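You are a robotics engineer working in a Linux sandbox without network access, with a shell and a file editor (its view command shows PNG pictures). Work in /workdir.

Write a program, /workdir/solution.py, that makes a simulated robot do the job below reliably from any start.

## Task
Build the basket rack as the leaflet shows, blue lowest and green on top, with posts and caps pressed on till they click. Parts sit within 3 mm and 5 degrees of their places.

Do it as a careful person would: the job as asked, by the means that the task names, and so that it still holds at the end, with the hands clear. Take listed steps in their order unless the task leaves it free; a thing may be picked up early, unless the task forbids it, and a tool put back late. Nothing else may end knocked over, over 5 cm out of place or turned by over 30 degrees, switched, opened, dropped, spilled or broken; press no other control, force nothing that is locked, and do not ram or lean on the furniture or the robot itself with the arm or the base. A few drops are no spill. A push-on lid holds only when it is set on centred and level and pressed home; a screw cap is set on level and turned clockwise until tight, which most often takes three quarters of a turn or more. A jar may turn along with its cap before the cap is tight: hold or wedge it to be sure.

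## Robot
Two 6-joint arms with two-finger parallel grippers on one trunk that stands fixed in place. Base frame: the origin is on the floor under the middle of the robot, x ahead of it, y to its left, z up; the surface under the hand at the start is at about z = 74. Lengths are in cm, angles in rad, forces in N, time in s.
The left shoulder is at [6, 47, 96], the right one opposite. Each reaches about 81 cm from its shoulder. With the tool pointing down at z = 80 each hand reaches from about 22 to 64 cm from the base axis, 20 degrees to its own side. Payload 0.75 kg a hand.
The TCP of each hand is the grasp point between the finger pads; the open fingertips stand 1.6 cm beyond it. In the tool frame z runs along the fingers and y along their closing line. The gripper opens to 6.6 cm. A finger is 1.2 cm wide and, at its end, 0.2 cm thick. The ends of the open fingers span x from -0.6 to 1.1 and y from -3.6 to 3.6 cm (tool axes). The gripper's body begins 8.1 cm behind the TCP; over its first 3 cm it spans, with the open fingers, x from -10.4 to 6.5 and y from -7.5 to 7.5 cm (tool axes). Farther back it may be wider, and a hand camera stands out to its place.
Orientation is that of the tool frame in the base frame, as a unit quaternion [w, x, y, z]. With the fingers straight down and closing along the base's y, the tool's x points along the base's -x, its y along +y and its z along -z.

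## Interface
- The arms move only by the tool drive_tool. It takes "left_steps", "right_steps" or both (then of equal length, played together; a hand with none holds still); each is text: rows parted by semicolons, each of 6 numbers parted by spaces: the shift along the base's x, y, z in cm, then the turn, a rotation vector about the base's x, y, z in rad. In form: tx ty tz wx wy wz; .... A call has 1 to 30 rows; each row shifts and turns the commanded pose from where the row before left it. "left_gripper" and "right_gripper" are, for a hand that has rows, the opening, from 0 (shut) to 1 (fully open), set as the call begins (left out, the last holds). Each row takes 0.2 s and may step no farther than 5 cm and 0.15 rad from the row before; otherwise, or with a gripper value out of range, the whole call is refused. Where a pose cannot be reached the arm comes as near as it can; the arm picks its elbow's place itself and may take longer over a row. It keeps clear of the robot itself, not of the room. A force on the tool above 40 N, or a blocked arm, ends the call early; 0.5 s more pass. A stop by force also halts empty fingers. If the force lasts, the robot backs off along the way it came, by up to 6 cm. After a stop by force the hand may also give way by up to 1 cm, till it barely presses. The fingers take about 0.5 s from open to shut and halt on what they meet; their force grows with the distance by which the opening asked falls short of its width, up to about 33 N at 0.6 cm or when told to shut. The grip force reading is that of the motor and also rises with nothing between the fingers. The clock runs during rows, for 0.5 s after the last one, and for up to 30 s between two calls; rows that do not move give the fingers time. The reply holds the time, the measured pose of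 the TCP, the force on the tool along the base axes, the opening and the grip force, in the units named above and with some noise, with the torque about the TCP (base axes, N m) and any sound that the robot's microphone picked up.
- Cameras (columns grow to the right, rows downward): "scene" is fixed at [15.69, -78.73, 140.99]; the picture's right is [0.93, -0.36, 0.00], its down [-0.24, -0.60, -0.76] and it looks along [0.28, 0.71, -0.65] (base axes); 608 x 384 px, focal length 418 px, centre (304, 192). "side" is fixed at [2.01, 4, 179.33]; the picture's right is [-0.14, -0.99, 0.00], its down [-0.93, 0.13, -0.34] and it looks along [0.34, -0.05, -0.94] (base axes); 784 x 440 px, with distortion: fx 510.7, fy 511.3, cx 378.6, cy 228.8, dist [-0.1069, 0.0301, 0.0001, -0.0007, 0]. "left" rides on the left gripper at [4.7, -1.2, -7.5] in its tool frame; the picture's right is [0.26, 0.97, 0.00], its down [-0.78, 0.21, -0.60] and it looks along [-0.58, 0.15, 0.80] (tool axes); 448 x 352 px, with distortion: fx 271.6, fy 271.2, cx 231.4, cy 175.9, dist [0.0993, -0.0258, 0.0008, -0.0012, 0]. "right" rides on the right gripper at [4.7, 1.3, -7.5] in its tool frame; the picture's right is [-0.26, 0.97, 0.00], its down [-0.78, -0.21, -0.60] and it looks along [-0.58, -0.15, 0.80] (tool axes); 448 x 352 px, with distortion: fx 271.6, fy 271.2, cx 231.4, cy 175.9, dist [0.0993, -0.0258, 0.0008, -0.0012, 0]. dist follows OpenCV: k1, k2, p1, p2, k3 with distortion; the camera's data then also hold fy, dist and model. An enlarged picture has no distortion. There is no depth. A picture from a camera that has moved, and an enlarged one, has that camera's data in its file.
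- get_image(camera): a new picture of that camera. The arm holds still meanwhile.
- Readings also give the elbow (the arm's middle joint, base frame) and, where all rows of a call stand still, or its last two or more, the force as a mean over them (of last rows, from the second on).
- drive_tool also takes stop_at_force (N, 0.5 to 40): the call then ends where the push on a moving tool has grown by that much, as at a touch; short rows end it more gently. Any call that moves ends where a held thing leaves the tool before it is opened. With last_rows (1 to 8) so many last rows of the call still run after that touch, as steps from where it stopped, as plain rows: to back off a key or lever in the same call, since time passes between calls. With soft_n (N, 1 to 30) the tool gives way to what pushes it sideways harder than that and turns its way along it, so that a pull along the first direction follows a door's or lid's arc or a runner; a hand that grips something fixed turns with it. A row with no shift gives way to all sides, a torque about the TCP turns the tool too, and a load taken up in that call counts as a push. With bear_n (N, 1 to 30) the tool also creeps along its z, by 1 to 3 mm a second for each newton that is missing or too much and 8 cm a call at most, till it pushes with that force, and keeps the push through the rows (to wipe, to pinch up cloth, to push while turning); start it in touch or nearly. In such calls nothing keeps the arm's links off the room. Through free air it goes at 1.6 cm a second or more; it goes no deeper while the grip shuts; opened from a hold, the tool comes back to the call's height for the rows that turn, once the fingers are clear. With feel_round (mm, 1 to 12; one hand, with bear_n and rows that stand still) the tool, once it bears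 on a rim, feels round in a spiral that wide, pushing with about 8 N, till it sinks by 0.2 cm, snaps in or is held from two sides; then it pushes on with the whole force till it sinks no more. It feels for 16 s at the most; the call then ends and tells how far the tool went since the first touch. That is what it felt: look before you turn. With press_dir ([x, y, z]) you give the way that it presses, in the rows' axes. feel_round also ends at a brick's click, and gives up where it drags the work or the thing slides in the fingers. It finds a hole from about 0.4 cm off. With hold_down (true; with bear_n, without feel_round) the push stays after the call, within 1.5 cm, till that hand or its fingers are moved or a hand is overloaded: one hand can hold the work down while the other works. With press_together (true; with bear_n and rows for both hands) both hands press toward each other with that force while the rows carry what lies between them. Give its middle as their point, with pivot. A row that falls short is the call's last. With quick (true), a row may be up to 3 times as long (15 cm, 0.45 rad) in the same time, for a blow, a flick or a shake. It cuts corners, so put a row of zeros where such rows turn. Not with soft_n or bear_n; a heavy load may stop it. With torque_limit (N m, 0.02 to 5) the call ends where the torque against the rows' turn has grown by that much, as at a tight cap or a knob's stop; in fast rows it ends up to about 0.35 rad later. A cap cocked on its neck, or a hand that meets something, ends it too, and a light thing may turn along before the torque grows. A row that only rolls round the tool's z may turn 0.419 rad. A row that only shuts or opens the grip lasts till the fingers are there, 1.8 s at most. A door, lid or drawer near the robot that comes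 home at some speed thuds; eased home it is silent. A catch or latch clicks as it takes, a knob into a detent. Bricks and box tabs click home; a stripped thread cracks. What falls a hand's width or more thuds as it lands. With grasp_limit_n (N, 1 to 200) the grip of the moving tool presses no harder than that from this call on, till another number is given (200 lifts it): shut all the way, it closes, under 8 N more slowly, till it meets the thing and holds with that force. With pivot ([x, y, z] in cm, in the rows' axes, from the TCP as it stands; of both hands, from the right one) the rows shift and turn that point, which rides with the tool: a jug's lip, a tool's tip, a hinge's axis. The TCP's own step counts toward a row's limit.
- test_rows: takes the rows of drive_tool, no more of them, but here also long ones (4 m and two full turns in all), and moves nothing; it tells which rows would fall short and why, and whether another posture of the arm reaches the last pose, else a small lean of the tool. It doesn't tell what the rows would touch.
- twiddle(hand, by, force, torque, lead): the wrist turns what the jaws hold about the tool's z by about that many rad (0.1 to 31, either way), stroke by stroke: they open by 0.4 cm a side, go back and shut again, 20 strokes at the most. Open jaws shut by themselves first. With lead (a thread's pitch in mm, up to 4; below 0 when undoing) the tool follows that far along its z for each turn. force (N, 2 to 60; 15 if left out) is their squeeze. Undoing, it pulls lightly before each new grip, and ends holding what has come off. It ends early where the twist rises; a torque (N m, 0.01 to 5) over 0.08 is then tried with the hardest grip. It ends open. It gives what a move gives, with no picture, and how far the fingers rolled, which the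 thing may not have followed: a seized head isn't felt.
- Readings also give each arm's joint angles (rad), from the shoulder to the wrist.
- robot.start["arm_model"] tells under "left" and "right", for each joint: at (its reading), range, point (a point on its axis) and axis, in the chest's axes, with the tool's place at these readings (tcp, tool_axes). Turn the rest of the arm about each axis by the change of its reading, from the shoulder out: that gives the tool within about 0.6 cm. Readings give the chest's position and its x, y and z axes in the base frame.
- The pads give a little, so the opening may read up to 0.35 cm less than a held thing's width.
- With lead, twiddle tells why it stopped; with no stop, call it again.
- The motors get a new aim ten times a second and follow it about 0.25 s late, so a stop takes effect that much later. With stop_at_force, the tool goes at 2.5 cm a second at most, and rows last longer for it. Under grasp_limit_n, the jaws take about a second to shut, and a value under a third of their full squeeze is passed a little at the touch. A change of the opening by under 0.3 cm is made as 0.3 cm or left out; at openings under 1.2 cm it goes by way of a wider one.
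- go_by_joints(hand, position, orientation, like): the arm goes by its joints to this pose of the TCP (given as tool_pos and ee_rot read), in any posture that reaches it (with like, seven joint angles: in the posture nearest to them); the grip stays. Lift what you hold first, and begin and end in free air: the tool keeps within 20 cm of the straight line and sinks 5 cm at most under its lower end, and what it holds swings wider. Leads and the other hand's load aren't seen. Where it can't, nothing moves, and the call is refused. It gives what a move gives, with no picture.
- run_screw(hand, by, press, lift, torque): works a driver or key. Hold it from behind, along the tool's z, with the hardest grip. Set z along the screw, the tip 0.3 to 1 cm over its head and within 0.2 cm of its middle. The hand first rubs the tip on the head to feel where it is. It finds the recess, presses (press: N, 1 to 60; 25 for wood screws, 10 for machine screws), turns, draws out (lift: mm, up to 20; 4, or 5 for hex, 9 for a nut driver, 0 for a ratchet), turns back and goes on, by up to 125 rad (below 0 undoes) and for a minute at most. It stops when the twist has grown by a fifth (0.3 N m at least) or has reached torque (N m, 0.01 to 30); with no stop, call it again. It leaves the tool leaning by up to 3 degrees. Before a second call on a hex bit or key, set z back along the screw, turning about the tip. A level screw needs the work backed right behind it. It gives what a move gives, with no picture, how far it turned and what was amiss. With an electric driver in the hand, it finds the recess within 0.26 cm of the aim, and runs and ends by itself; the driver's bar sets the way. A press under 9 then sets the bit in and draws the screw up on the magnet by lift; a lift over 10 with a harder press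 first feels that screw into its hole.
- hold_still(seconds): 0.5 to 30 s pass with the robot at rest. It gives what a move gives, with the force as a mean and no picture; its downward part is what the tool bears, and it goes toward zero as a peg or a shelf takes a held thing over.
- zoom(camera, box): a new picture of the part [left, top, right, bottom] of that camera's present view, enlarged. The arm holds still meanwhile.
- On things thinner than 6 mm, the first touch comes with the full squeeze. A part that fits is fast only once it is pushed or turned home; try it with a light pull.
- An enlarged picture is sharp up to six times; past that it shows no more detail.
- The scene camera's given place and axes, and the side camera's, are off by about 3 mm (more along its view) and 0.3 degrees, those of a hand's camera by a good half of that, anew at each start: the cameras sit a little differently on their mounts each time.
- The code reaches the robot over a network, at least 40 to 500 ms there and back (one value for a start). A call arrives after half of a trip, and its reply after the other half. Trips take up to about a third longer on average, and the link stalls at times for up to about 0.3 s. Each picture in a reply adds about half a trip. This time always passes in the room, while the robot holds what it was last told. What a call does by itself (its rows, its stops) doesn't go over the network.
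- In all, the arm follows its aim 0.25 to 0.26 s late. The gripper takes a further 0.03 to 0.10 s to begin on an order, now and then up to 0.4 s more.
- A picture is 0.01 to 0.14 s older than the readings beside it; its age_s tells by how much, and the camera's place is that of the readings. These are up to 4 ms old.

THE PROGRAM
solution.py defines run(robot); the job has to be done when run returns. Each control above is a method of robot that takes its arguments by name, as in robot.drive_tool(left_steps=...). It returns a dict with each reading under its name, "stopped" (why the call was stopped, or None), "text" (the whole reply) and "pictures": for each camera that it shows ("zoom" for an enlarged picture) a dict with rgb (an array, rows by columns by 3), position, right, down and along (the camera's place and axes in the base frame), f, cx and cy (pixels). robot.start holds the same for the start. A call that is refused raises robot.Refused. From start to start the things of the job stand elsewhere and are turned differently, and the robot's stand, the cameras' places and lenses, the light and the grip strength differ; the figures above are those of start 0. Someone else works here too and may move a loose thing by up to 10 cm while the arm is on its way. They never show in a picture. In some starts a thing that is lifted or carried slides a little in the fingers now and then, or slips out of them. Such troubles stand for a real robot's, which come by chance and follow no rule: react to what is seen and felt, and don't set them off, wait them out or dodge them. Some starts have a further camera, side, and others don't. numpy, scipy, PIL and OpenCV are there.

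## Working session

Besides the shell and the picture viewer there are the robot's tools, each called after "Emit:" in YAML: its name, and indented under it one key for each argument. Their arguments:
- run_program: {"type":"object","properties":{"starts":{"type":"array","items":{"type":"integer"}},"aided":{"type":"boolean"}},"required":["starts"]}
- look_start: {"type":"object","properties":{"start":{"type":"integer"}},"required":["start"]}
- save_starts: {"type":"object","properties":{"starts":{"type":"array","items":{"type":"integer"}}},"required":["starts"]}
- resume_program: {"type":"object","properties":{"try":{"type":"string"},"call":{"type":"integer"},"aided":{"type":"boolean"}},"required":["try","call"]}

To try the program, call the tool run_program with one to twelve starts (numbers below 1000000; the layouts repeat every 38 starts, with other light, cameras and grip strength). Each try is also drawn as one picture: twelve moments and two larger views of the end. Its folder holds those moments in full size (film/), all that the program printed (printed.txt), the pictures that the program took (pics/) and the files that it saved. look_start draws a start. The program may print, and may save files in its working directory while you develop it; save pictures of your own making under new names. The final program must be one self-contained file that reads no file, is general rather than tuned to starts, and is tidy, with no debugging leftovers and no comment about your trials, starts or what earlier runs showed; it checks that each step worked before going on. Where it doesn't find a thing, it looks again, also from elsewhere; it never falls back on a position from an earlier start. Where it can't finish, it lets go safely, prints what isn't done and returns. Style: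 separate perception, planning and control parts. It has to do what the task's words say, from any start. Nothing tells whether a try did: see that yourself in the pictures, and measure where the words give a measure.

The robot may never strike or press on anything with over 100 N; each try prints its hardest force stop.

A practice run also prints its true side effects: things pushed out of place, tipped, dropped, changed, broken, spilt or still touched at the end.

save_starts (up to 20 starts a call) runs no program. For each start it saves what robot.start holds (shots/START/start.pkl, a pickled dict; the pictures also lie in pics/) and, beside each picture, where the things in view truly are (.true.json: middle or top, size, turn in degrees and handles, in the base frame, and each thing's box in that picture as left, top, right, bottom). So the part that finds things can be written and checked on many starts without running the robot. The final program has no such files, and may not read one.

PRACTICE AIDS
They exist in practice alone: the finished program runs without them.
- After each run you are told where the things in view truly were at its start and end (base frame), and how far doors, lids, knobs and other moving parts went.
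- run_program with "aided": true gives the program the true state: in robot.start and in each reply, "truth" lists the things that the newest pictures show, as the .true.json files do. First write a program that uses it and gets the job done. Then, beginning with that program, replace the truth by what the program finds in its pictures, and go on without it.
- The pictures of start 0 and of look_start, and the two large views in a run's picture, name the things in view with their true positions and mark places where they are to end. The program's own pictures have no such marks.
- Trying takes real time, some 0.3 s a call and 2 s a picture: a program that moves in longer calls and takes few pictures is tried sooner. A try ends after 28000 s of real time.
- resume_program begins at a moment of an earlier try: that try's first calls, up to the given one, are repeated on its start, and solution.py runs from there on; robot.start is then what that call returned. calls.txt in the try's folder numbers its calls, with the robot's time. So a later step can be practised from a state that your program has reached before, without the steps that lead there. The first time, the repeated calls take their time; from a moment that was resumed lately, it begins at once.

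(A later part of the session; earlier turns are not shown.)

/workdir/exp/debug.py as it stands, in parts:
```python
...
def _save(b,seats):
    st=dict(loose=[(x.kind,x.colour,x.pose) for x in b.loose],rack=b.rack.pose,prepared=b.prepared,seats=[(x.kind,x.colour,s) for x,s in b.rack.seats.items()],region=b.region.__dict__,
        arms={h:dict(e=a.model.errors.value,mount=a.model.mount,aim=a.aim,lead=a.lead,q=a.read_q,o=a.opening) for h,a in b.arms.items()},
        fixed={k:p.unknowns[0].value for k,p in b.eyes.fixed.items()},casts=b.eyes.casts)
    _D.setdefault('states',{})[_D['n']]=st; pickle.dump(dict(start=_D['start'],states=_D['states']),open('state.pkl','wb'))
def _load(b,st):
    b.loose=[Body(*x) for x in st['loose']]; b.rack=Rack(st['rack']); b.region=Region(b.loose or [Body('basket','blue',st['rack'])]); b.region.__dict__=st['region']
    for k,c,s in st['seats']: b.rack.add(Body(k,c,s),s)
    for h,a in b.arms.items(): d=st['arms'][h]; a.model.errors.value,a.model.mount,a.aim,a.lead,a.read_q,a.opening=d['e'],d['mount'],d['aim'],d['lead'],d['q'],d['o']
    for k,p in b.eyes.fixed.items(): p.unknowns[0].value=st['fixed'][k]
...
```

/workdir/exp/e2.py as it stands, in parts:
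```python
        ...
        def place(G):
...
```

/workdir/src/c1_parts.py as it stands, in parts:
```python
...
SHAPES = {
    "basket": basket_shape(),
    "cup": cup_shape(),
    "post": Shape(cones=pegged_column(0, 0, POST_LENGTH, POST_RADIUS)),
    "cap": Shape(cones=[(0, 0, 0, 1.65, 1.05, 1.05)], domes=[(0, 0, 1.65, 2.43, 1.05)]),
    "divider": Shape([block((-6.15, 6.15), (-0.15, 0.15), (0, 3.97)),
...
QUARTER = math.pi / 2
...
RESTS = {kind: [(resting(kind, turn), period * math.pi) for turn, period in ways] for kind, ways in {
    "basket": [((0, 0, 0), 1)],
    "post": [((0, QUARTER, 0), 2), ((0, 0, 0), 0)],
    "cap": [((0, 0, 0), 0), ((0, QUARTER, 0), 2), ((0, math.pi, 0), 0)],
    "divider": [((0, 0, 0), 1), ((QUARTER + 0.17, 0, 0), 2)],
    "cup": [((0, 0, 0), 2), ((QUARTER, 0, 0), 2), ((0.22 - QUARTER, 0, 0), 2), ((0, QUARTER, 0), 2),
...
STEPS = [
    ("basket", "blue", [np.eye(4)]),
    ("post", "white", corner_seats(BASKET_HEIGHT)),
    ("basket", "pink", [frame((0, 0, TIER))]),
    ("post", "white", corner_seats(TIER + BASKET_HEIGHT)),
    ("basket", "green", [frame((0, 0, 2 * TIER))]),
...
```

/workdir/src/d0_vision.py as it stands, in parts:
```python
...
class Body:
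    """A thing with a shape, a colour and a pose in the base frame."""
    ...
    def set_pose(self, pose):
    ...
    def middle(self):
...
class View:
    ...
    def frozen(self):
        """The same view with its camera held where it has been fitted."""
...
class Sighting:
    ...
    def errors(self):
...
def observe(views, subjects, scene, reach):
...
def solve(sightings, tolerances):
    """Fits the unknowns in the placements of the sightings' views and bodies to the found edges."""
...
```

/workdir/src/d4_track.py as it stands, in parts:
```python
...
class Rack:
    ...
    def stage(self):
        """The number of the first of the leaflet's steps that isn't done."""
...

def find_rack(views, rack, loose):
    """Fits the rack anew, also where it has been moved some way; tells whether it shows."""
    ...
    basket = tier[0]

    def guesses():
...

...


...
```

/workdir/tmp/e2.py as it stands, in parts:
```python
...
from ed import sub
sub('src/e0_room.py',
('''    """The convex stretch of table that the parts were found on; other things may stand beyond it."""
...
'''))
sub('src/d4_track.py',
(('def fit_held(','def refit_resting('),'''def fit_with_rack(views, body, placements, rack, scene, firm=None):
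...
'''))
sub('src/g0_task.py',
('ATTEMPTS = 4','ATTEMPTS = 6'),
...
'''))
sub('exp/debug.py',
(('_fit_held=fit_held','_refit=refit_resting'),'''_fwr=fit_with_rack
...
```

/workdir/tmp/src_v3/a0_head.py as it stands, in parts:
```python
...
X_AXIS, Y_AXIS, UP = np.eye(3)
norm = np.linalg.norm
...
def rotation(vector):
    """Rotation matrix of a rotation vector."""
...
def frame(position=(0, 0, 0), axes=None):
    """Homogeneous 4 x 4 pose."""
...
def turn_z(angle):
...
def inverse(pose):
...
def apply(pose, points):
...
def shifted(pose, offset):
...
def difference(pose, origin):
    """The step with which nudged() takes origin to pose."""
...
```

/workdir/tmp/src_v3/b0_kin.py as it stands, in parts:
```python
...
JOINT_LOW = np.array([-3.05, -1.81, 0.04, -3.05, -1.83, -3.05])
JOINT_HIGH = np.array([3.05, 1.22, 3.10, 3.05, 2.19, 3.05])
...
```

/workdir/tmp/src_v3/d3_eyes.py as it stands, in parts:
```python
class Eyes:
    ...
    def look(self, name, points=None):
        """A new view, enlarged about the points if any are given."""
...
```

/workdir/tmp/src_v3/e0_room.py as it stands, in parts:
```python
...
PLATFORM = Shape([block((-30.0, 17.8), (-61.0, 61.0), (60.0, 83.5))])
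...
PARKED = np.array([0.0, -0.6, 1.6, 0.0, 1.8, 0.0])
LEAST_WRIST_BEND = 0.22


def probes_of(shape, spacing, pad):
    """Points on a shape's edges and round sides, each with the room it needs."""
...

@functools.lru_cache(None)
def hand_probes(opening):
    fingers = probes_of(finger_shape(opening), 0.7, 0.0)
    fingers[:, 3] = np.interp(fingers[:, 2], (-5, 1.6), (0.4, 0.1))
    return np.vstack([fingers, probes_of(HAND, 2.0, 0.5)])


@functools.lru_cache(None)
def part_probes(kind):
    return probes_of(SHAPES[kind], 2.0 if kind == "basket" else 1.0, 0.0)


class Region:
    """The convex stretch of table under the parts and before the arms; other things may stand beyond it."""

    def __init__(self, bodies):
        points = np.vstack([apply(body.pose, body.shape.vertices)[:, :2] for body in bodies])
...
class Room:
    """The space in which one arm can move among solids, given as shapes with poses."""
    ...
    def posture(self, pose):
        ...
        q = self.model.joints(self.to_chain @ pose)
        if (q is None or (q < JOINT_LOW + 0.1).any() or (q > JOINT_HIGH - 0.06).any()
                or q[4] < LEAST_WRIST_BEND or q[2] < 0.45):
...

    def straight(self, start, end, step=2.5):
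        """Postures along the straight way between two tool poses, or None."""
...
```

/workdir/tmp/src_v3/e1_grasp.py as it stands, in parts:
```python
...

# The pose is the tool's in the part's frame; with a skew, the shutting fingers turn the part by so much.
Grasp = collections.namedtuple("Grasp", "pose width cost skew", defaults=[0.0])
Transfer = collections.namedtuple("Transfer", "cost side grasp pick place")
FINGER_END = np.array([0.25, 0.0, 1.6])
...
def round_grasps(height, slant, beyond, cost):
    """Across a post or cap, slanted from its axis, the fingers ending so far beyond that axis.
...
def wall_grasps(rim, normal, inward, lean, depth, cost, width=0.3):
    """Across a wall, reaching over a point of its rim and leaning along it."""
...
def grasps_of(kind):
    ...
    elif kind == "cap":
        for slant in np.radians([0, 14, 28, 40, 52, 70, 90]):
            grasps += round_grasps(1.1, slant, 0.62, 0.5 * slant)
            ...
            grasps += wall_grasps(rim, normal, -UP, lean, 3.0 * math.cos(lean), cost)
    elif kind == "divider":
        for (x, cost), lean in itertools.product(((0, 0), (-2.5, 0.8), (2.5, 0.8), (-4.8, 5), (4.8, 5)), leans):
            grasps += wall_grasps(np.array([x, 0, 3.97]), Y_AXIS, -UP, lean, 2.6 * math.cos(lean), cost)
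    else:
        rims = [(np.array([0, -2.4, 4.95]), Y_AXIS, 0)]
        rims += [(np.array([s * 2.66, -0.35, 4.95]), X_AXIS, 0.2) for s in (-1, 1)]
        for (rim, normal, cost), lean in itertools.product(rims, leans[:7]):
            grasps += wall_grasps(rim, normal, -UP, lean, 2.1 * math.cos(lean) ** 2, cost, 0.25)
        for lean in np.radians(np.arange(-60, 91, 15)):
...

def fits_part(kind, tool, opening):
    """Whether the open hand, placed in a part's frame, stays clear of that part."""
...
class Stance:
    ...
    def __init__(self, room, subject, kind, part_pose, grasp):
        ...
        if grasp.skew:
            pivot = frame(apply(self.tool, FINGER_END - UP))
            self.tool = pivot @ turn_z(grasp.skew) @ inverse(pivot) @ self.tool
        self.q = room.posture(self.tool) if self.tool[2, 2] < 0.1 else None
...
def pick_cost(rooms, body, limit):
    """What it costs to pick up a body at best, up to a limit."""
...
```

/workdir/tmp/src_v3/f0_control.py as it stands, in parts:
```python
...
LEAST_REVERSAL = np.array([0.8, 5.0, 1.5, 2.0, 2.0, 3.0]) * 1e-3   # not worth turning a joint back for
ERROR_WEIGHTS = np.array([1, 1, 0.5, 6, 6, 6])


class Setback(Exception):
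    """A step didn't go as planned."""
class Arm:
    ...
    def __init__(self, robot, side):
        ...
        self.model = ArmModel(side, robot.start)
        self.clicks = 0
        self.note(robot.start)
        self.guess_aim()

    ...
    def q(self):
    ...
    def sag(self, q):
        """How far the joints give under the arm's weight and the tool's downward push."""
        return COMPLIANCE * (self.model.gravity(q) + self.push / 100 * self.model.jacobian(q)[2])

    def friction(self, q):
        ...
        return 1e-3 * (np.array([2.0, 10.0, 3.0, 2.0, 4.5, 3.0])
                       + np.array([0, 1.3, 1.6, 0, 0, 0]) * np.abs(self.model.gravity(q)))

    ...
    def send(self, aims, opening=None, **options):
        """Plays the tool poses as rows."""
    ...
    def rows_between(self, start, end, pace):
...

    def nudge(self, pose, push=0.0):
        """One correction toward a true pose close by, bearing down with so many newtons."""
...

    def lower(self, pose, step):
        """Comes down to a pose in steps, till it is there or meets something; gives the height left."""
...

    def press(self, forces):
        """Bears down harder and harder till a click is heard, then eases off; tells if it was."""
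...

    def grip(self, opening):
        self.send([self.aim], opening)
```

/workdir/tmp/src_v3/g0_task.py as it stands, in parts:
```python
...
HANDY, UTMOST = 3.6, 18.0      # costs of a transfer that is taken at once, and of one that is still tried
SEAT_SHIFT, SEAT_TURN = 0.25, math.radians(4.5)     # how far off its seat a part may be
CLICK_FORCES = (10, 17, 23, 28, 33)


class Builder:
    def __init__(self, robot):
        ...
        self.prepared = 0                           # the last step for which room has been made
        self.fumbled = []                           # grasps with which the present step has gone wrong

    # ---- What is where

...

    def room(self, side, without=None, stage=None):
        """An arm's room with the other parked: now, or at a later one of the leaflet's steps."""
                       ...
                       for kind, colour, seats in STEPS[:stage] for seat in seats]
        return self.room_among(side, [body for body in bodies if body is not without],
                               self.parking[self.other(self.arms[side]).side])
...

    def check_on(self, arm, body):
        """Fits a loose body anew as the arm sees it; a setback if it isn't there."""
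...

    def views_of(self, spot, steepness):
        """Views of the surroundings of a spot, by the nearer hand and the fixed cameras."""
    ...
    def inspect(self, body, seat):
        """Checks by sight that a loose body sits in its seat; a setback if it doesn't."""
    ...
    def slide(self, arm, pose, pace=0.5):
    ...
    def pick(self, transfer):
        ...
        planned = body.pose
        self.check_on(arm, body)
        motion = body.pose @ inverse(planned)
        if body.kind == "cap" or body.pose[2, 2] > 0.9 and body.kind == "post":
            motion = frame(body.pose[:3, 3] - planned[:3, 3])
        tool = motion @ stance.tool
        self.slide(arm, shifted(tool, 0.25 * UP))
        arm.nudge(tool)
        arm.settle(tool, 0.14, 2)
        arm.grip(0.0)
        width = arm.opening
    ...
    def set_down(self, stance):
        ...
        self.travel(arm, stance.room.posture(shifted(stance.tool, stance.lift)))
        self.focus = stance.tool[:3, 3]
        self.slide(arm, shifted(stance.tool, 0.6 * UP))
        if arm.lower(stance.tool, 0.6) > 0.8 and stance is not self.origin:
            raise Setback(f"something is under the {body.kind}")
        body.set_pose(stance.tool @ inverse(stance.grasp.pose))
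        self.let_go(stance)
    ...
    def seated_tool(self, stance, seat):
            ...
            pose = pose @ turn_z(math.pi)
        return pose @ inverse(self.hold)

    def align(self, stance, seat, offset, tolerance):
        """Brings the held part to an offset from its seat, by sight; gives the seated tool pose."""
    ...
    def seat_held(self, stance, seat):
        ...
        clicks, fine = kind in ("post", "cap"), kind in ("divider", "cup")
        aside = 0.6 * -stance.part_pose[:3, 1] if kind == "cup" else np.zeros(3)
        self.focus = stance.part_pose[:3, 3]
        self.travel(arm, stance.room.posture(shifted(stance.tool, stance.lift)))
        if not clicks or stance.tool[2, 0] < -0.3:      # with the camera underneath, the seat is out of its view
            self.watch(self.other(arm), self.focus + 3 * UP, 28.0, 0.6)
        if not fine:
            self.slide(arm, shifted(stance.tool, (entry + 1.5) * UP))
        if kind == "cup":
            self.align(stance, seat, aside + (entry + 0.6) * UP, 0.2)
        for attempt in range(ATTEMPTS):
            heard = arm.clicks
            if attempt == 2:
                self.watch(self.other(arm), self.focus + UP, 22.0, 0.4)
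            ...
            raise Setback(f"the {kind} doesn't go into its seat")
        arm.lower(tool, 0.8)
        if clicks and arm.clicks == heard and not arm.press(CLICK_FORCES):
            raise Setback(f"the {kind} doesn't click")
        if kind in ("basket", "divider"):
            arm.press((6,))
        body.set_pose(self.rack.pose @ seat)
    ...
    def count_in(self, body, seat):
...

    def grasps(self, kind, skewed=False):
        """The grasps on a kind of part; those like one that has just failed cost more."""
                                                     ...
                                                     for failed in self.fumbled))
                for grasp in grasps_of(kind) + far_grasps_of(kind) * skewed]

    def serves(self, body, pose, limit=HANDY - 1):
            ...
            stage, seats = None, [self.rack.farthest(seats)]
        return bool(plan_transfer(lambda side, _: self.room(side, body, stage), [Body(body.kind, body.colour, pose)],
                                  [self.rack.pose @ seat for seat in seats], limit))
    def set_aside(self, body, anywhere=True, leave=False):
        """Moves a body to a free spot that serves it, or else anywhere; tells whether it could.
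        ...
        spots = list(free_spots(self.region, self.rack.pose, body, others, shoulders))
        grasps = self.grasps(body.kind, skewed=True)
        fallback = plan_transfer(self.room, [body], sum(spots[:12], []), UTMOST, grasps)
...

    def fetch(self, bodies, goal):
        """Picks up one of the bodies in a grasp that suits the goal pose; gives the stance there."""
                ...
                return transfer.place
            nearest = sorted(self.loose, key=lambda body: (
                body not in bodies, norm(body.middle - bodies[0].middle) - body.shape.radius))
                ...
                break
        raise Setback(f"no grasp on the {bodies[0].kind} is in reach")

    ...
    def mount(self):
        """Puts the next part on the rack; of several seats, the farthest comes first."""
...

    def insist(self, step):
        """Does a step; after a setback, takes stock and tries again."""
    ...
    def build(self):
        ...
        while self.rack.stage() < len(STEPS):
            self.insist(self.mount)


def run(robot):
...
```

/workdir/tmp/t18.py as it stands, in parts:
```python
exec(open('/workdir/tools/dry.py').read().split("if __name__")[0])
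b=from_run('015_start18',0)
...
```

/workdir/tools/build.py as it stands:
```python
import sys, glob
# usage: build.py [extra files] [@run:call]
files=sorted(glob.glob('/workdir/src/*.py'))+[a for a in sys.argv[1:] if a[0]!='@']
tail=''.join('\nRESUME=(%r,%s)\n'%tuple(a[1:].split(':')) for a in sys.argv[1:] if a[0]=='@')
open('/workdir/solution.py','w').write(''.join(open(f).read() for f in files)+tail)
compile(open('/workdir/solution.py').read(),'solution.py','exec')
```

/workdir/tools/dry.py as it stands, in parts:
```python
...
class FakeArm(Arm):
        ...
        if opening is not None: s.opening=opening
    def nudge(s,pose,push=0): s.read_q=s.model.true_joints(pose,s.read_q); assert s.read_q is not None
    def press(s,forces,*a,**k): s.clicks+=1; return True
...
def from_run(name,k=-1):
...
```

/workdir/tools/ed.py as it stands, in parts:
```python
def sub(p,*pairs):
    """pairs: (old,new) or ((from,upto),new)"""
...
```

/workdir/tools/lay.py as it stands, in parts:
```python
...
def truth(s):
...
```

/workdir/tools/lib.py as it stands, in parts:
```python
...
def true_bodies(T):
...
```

```bash
cd /workdir && cat > tmp/e1.py <<'EOF'
exec(open('/workdir/tools/ed.py').read())
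sub('src/f0_control.py',
("        self.clicks = 0\n","        self.clicks = 0\n        self.bias = np.array([0, 0, 0.005, 0, 0, 0])    # by how much the joints sag less than reckoned\n"),
("self.model.jacobian(q)[2])\n","self.model.jacobian(q)[2]) - self.bias\n"),
("[0, 1.3, 1.6, 0, 0, 0]","[0, 1.3, 1.3, 0, 0, 0]"),
(("    def nudge(self","    def lower(self"),
'''    def nudge(self, pose, push=0.0, reserve=0.006):
        """One correction toward a true pose close by, bearing down with so many newtons.

        A joint that sticks is urged on by no more than the reserve.
        """
        jacobian = self.model.jacobian(self.q) * ERROR_WEIGHTS[:, None]
        error = difference(pose, self.tool) * ERROR_WEIGHTS
        travel = np.linalg.solve(jacobian, error)
        friction = self.friction(self.read_q)
        moving = np.abs(travel) > np.where(travel * self.lead < 0, LEAST_REVERSAL, 7e-4)
        travel = np.linalg.lstsq(jacobian * moving, error, rcond=None)[0]
        way = np.sign(travel) * moving
        lead = np.where(moving, way * np.maximum(way * self.lead, 0.95 * friction), self.lead)
        if push > HARD_PUSH:
            lead[1:3] = -np.sign(jacobian[2, 1:3]) * friction[1:3]
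        start = self.read_q - self.sag(self.read_q) + self.lead
        self.push = push
        end = (self.read_q - self.sag(self.read_q) + travel
               + np.clip(lead, -friction - reserve, friction + reserve))
        aims = self.rows_between(start, end, 0.25)
        self.send(aims + aims[-1:] * 2)

    def settle(self, pose, tolerance=0.1, rounds=4):
        """In free air, corrects the aim until the readings put the tool at the true pose."""
        for _ in range(rounds):
            if norm(difference(pose, self.tool) * ERROR_WEIGHTS) < tolerance:
                break
            before = self.read_q
            self.nudge(pose, reserve=0.015)
            travel = self.read_q - before
            surplus = 0.3 * (np.abs(travel) > 0.002) * (self.lead - np.sign(travel) * self.friction(before))
            self.bias, self.lead = self.bias + surplus, self.lead - surplus

'''),
(("    def press(self","    def grip"),
'''    def press(self, limit):
        """Bears down harder and harder till a click is heard, then eases off; tells if it was."""
        pose, clicks, push = self.tool, self.clicks, min(limit, 10)
        for _ in range(math.ceil(limit / 5)):
            pose[2, 3] = self.tool[2, 3] - 0.1
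            self.nudge(pose, push)
            if self.clicks > clicks:
                break
            push += min(6 if push < 20 else 3, 0.7 * (limit - norm(self.force)))
        pose[2, 3] = self.tool[2, 3]
        self.nudge(pose)
        return self.clicks > clicks

'''),
("ERROR_WEIGHTS = np.array([1, 1, 0.5, 6, 6, 6])\n","ERROR_WEIGHTS = np.array([1, 1, 0.5, 6, 6, 6])\nHARD_PUSH = 24.0        # N; beyond it, shoulder and elbow must both work against their friction\n"))
sub('src/e0_room.py',
('''    return probes_of(SHAPES[kind], 2.0 if kind == "basket" else 1.0, 0.0)
''','''    if kind != "basket":
        return probes_of(SHAPES[kind], 1.0, 0.0)
    floor = itertools.product(np.linspace(-7, 7, 7), np.linspace(-4.2, 4.2, 5), [0], [0])
    return np.vstack([probes_of(SHAPES[kind], 2.0, 0.0), *floor])
'''))
sub('src/e1_grasp.py',
(("@functools.lru_cache(None)\ndef far_grasps_of","def fits_part"),
'''@functools.lru_cache(None)
def far_grasps_of(kind):
    """Grasps for a long part that lies across the arm's way at the end of its reach.

    They are skewed, or take a post by its peg, under which the fingers have room to lean.
    """
    grasps = [grasp._replace(skew=skew, cost=grasp.cost + 3 + 4 * abs(skew))
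              for grasp in grasps_of(kind) if kind in ("post", "divider") and 0.4 < abs(grasp.pose[2, 2]) < 0.8
              for skew in (-0.3, 0.3, -0.55, 0.55, -0.8, 0.8)]
    if kind == "post":
        grasps += [Grasp(turn_z(lean) @ grasp.pose, 1.2, 7.0) for lean in (-0.3, -0.2, 0.2, 0.3)
                   for grasp in round_grasps(7.75, 1.25, 0.25, 0) + round_grasps(7.95, QUARTER, 0.33, 0)]
    return grasps


'''))
sub('src/d4_track.py',
("def find_rack(","""def vanished(views, bodies, scene):
    \"\"\"The bodies whose edges the views should show and don't.\"\"\"
    found = collections.defaultdict(list)
    for sighting in observe(views, bodies, scene, 3):
        found[sighting.body].extend(sighting.found[sighting.outline])
    return [body for body, edges in found.items() if len(edges) >= 10 and np.mean(edges) < 0.33]


def find_rack("""))
sub('src/g0_task.py',
("SEAT_SHIFT, SEAT_TURN = 0.25,","SEAT_SHIFT, SEAT_TURN = 0.22,"),
("CLICK_FORCES = (10, 17, 23, 28, 33)\n","CLICK_FORCE = 35.0\n"),
("arm.press(CLICK_FORCES)","arm.press(CLICK_FORCE)"),("arm.press((6,))","arm.press(5.0)"),
("has gone wrong\n","has gone wrong\n        self.doubted = []                           # places from which a part has seemed to be gone\n"),
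("def room(self, side, without=None, stage=None):","def room(self, side, *without, stage=None):"),
("if body is not without],","if body not in without],"),
("self.room(side, body, stage)","self.room(side, body, stage=stage)"),
("    def views_of(self","""    def check_around(self):
        \"\"\"A setback if any loose part seems to have left its place.\"\"\"
        views = [self.eyes.look(name).frozen() for name in self.eyes.lenses]
        for body in vanished(views, [body for body in self.loose if body is not self.held], self.scene):
            if not any(norm(body.middle - place) < 1 for place in self.doubted):
                self.focus = body.middle
                self.doubted.append(body.middle)
                raise Setback(f"a {body.kind} seems to have been moved")

    def views_of(self"""),
('''        self.check_on(arm, body)
        motion = body.pose @ inverse(planned)
        if body.kind == "cap" or body.pose[2, 2] > 0.9 and body.kind == "post":
            motion = frame(body.pose[:3, 3] - planned[:3, 3])
        tool = motion @ stance.tool
''','''        self.check_on(arm, body)
        self.check_around()
        motion = body.pose @ inverse(planned)
        if body.kind in ("post", "cap") and abs(body.pose[2, 2]) > 0.9:
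            motion = frame(body.pose[:3, 3] - planned[:3, 3])
        tool = motion @ stance.tool
        if norm(difference(tool, stance.tool) * ERROR_WEIGHTS) > 1.2:
            raise Setback(f"the {body.kind} lies otherwise than was thought")
'''),
('''        self.focus = stance.tool[:3, 3]
        self.slide(arm''','''        self.focus = stance.tool[:3, 3]
        if stance is not self.origin:
            body.set_pose(arm.tool @ self.hold)
            self.check_around()
        self.slide(arm'''),
('''        return pose @ inverse(self.hold)
''','''        tool = pose @ inverse(self.hold)
        if norm(difference(tool, stance.tool) * ERROR_WEIGHTS) > 4:
            raise Setback(f"the {kind} or the rack has shifted too far")
        return tool
'''),
('''        aside = 0.6 * -stance.part_pose[:3, 1] if kind == "cup" else np.zeros(3)
''',''),
('''        if not clicks or stance.tool[2, 0] < -0.3:      # with the camera underneath, the seat is out of its view
''','''        if kind != "post" or stance.tool[2, 0] < -0.3:      # else the hand's own camera sees enough
'''),
('''            self.align(stance, seat, aside + (entry + 0.6) * UP, 0.2)
''','''            outward = -stance.part_pose[:3, 1]
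            self.align(stance, seat, 1.4 * outward + 5.8 * UP, 1.0)
            self.align(stance, seat, 0.7 * outward + (entry + 0.6) * UP, 0.2)
'''),
('''        arm.lower(tool, 0.8)
''','''        if kind == "cup":
            arm.lower(shifted(tool, 0.3 * UP), 0.8)
            arm.settle(shifted(tool, 0.25 * UP), 0.08, 2)
        arm.lower(tool, 0.8)
'''),
("def grasps(self, kind, skewed=False):","def grasps(self, kind, far=False):"),("* skewed]","* far]"),("skewed=True","far=True"),
("    def fetch(self","""    def blockers(self, body):
        \"\"\"The fewest loose bodies that have to go for a hand to get at a body.\"\"\"
        def opens_way(gone):
            return pick_cost(lambda side, _: self.room(side, body, *gone), body, UTMOST) < UTMOST

        gone = sorted((other for other in self.loose if other is not body),
                      key=lambda other: norm(other.middle - body.middle) - other.shape.radius)[:6]
        if not opens_way(gone):
            return []
        for other in sorted(gone, key=lambda other: -other.shape.radius):
            rest = [item for item in gone if item is not other]
            gone = rest if opens_way(rest) else gone
        return gone

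    def fetch(self"""),
(("            nearest = sorted(self.loose","        raise Setback(f\"no grasp"),
'''            movable = itertools.chain(bodies, itertools.chain.from_iterable(map(self.blockers, bodies)))
            if not any(self.set_aside(body, leave=True) for body in movable):
                break
'''),
("    def insist(self","""    def finish(self):
        \"\"\"Inspects the divider and the cups once more; any that has shifted is mounted again.\"\"\"
        while self.rack.stage() < len(STEPS):
            self.mount()
        for body, seat in list(self.rack.seats.items()):
            if body.kind in ("divider", "cup"):
                del self.rack.seats[body]
                self.loose.append(body)
                self.inspect(body, seat)
                self.count_in(body, seat)

    def insist(self"""),
('''            self.insist(self.mount)
''','''            self.insist(self.mount)
        self.insist(self.finish)
'''))
sub('tools/dry.py',("def nudge(s,pose,push=0)","def settle(s,pose,*a): s.nudge(pose)\n    def nudge(s,pose,push=0,**k)"),("    def check_on(s","    def check_around(s): pass\n    def check_on(s"))
sub('exp/debug.py',("lead=a.lead,","lead=a.lead,bias=a.bias,"),("d=st['arms'][h]; ","d=st['arms'][h]; a.bias=d.get('bias',a.bias*0); "))
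EOF
python tmp/e1.py && python tmp/t18.py | tail -6 && python tools/dry.py 18 118 218
```

```text
all 9.145650247649417
Counter({('opening', -0.8): 38, ('opening', 0.8): 33, ('ok', 0.0): 2})
empty 9.145650247649417
Counter({('opening', -0.8): 38, ('opening', 0.8): 33, ('ok', 0.0): 2})
noregion 9.145650247649417
Counter({('opening', -0.8): 38, ('opening', 0.8): 33, ('ok', 0.0): 2})
18 ok 11s cpu, 295s travel site(36,-2); 0A cup(30,8)>38,44; 0A cap(39,-12)>48,-37; 0A cap(37,4)>34,-25; 1A post(32,16)>36,18; post(65,-10) r 9.2(2.2+0.0); 3G post(65,-10)>48,-43
118 ok 11s cpu, 294s travel site(38,2); 0A cup(29,8)>38,46; 1A post(32,16)>40,34; post(65,-10) r 9.2(2.2+0.0); 3G post(65,-10)>48,-40
218 ok 12s cpu, 295s travel site(34,0); 0A cup(29,8)>36,44; 1G post(26,29)>39,26; post(32,16) l 3.6(0.7+0.1); 2A post(32,16)>39,26; post(65,-10) r 9.2(2.2+0.0); 3G post(65,-10)>48,-40
```

```bash
cd /workdir && cat > tmp/t_env.py <<'EOF'
exec(open('/workdir/tools/dry.py').read().split("if __name__")[0])
b=from_run('015_start18',0); m=b.arms['right'].model; m.errors.value[:]=0
D=collections.defaultdict(list)
for n in range(20):
    for x in true_bodies(truth(n)): D[x.kind].append((round(min(norm(x.middle[:2]-(6,s)) for s in (47,-47)),1),n,round(x.middle[0]),round(x.middle[1])))
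rooms=lambda s,_:Room(b.arms[s].model,[(PLATFORM,np.eye(4))],None)
for k in D:
    out=[]
    for ang in ((0,30,50,70,90,110,130,150,180) if k=='post' else (0,) if k=='cap' else (0,45,90,135,180,270) if k=='cup' else (0,30,60,90)):
        lo,hi=60,90
        while hi-lo>.5:
            r=(lo+hi)/2; P=frame((6+r*np.cos(.4),-47+r*np.sin(.4),74))@turn_z(.4+np.radians(ang))@RESTS[k][0][0]
            lo,hi=(r,hi) if pick_cost(rooms,Body(k,'white',P),UTMOST-1)<UTMOST-1 else (lo,r)
        out.append((ang,round(lo,1)))
    print(k,[tuple(map(float,x)) for x in sorted(D[k])[-4:]],'\n   reach',out)
EOF
python tmp/t_env.py
```

```text
basket [(66.4, 8.0, 55.0, -2.0), (66.7, 6.0, 57.0, 4.0), (67.3, 3.0, 55.0, 1.0), (69.4, 11.0, 59.0, -2.0)] 
   reach [(0, 75.0), (30, 75.9), (60, 74.1), (90, 70.3)]
divider [(52.3, 8.0, 39.0, 6.0), (54.6, 3.0, 34.0, 0.0), (58.0, 10.0, 41.0, 1.0), (71.8, 6.0, 66.0, -8.0)] 
   reach [(0, 76.4), (30, 76.4), (60, 74.1), (90, 66.6)]
cup [(45.6, 16.0, 47.0, -28.0), (50.5, 11.0, 30.0, -3.0), (52.0, 10.0, 34.0, -3.0), (54.2, 12.0, 40.0, -5.0)] 
   reach [(0, 72.2), (45, 67.0), (90, 72.2), (135, 67.0), (180, 72.2), (270, 72.7)]
post [(65.2, 10.0, 65.0, -19.0), (66.3, 5.0, 67.0, 22.0), (69.0, 18.0, 64.0, -10.0), (70.0, 14.0, 62.0, -4.0)] 
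   reach [(0, 75.0), (30, 73.6), (50, 72.7), (70, 70.3), (90, 70.3), (110, 70.8), (130, 73.1), (150, 73.6), (180, 74.1)]
cap [(62.6, 19.0, 58.0, 12.0), (63.7, 8.0, 61.0, 15.0), (69.8, 4.0, 64.0, 9.0), (70.7, 10.0, 67.0, -11.0)] 
   reach [(0, 71.7)]
```

```bash
cd /workdir && cat > tmp/e1.py <<'EOF'
exec(open('/workdir/tools/ed.py').read())
sub('src/e0_room.py',
(("        if (q is None or (q < JOINT_LOW","    def straight"),
'''        if q is None or q[4] < LEAST_WRIST_BEND or q[2] < 0.45 or (q > JOINT_HIGH).any():
            return None
        read = q - self.model.errors.value[:6]
        return q if (np.minimum(read - JOINT_LOW, JOINT_HIGH - read) > JOINT_MARGINS).all() else None

'''),
("LEAST_WRIST_BEND = 0.22\n","LEAST_WRIST_BEND = 0.22\nJOINT_MARGINS = np.array([0.1, 0.02, 0.06, 0.08, 0.06, 0.08])\n"))
sub('src/e1_grasp.py',
(("# The pose is the tool's in the part's frame","Transfer ="),
'''# The pose is the tool's in the part's frame. With a skew, the shutting fingers turn or tip the part by so much.
Grasp = collections.namedtuple("Grasp", "pose width cost skew tips", defaults=[0.0, False])
'''),
("[0, 14, 28, 40, 52, 70, 90]","[0, 14, 28, 38, 45, 52, 70, 90]"),
('''"""Grasps for a long part that''','''"""Grasps for a part that'''),
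('''if kind in ("post", "divider") and 0.4''','''if kind != "cap" and 0.4'''),
('''    if kind == "post":
        grasps += [Grasp(turn_z(lean) @ grasp.pose, 1.2, 7.0) for lean in (-0.3, -0.2, 0.2, 0.3)
                   for grasp in round_grasps(7.75, 1.25, 0.25, 0) + round_grasps(7.95, QUARTER, 0.33, 0)]
''','''    if kind == "divider":
        grasps += [grasp._replace(skew=skew, tips=True) for skew in (-0.7, -0.45, 0.45, 0.7)
                   for grasp in wall_grasps(3.97 * UP, Y_AXIS, -UP, 0, 1.8, 6 + 2 * abs(skew))]
    if kind == "post":
        grasps += [Grasp(turn_z(sign * lean) @ grasp.pose, 1.2, 6 + 6 * lean) for sign in (-1, 1)
                   for lean, beyond in ((0.2, 0.4), (0.3, 0.32), (0.37, 0.26))
                   for grasp in round_grasps(7.92, QUARTER, beyond, 0)]
'''),
("@ turn_z(grasp.skew) @ inverse(pivot) @ self.tool","@ frame(axes=rotation(grasp.skew * axis)) @ inverse(pivot) @ self.tool"),
("            pivot = frame(apply(self.tool, FINGER_END - UP))\n","            pivot, axis = frame(apply(self.tool, FINGER_END - UP)), self.tool[:3, 0] if grasp.tips else UP\n"))
EOF
python tmp/e1.py && python tmp/t_env.py | grep reach
```

```text
   reach [(0, 75.5), (30, 76.9), (60, 75.9), (90, 71.2)]
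   reach [(0, 77.3), (30, 76.9), (60, 75.0), (90, 71.7)]
   reach [(0, 72.7), (45, 68.9), (90, 72.7), (135, 68.9), (180, 72.7), (270, 73.6)]
   reach [(0, 75.9), (30, 74.5), (50, 73.1), (70, 71.2), (90, 71.7), (110, 72.7), (130, 74.5), (150, 75.0), (180, 75.0)]
   reach [(0, 72.7)]
```

```bash
cd /workdir && (python tools/dry.py 0 1 2 3 4 5 6 7 8 9 > tmp/d1.txt 2>&1 & python tools/dry.py 10 11 12 13 14 15 16 17 18 19 > tmp/d2.txt 2>&1; wait); cat tmp/d1.txt tmp/d2.txt | awk '{n=gsub(/NOWATCH/,""); m=gsub(/>/,">"); print $1,$2,$3,$5,"nowatch",n,"moves",m, ($2=="ok"?"":$0)}' | cut -c1-300; python tools/build.py exp/debug.py && python tools/smoke.py | tail -3
```

```text
0 ok 9s 296s nowatch 0 moves 4 
1 ok 9s 288s nowatch 0 moves 5 
2 ok 9s 283s nowatch 0 moves 3 
3 ok 10s 316s nowatch 0 moves 3 
4 ok 10s 297s nowatch 0 moves 5 
5 ok 10s 289s nowatch 0 moves 4 
6 ok 10s 298s nowatch 0 moves 5 
7 ok 11s 284s nowatch 0 moves 4 
8 ok 11s 298s nowatch 0 moves 3 
9 ok 16s 308s nowatch 0 moves 3 
10 ok 19s 297s nowatch 0 moves 7 
11 ok 10s 297s nowatch 0 moves 5 
12 ok 10s 302s nowatch 0 moves 5 
13 ok 13s 296s nowatch 0 moves 4 
14 ok 13s 309s nowatch 0 moves 5 
15 ok 8s 269s nowatch 0 moves 3 
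16 ok 14s 259s nowatch 0 moves 3 
17 ok 12s 316s nowatch 0 moves 6 
18 ok 11s 286s nowatch 0 moves 5 
19 ok 11s 274s nowatch 0 moves 3 
[4 0s c0] PRINT Setback: the right arm refused: stub
undefined: set()
```

```bash
cd /workdir && rm -rf tmp/src_v4 && cp -r src tmp/src_v4
```

```text
(no output)
```

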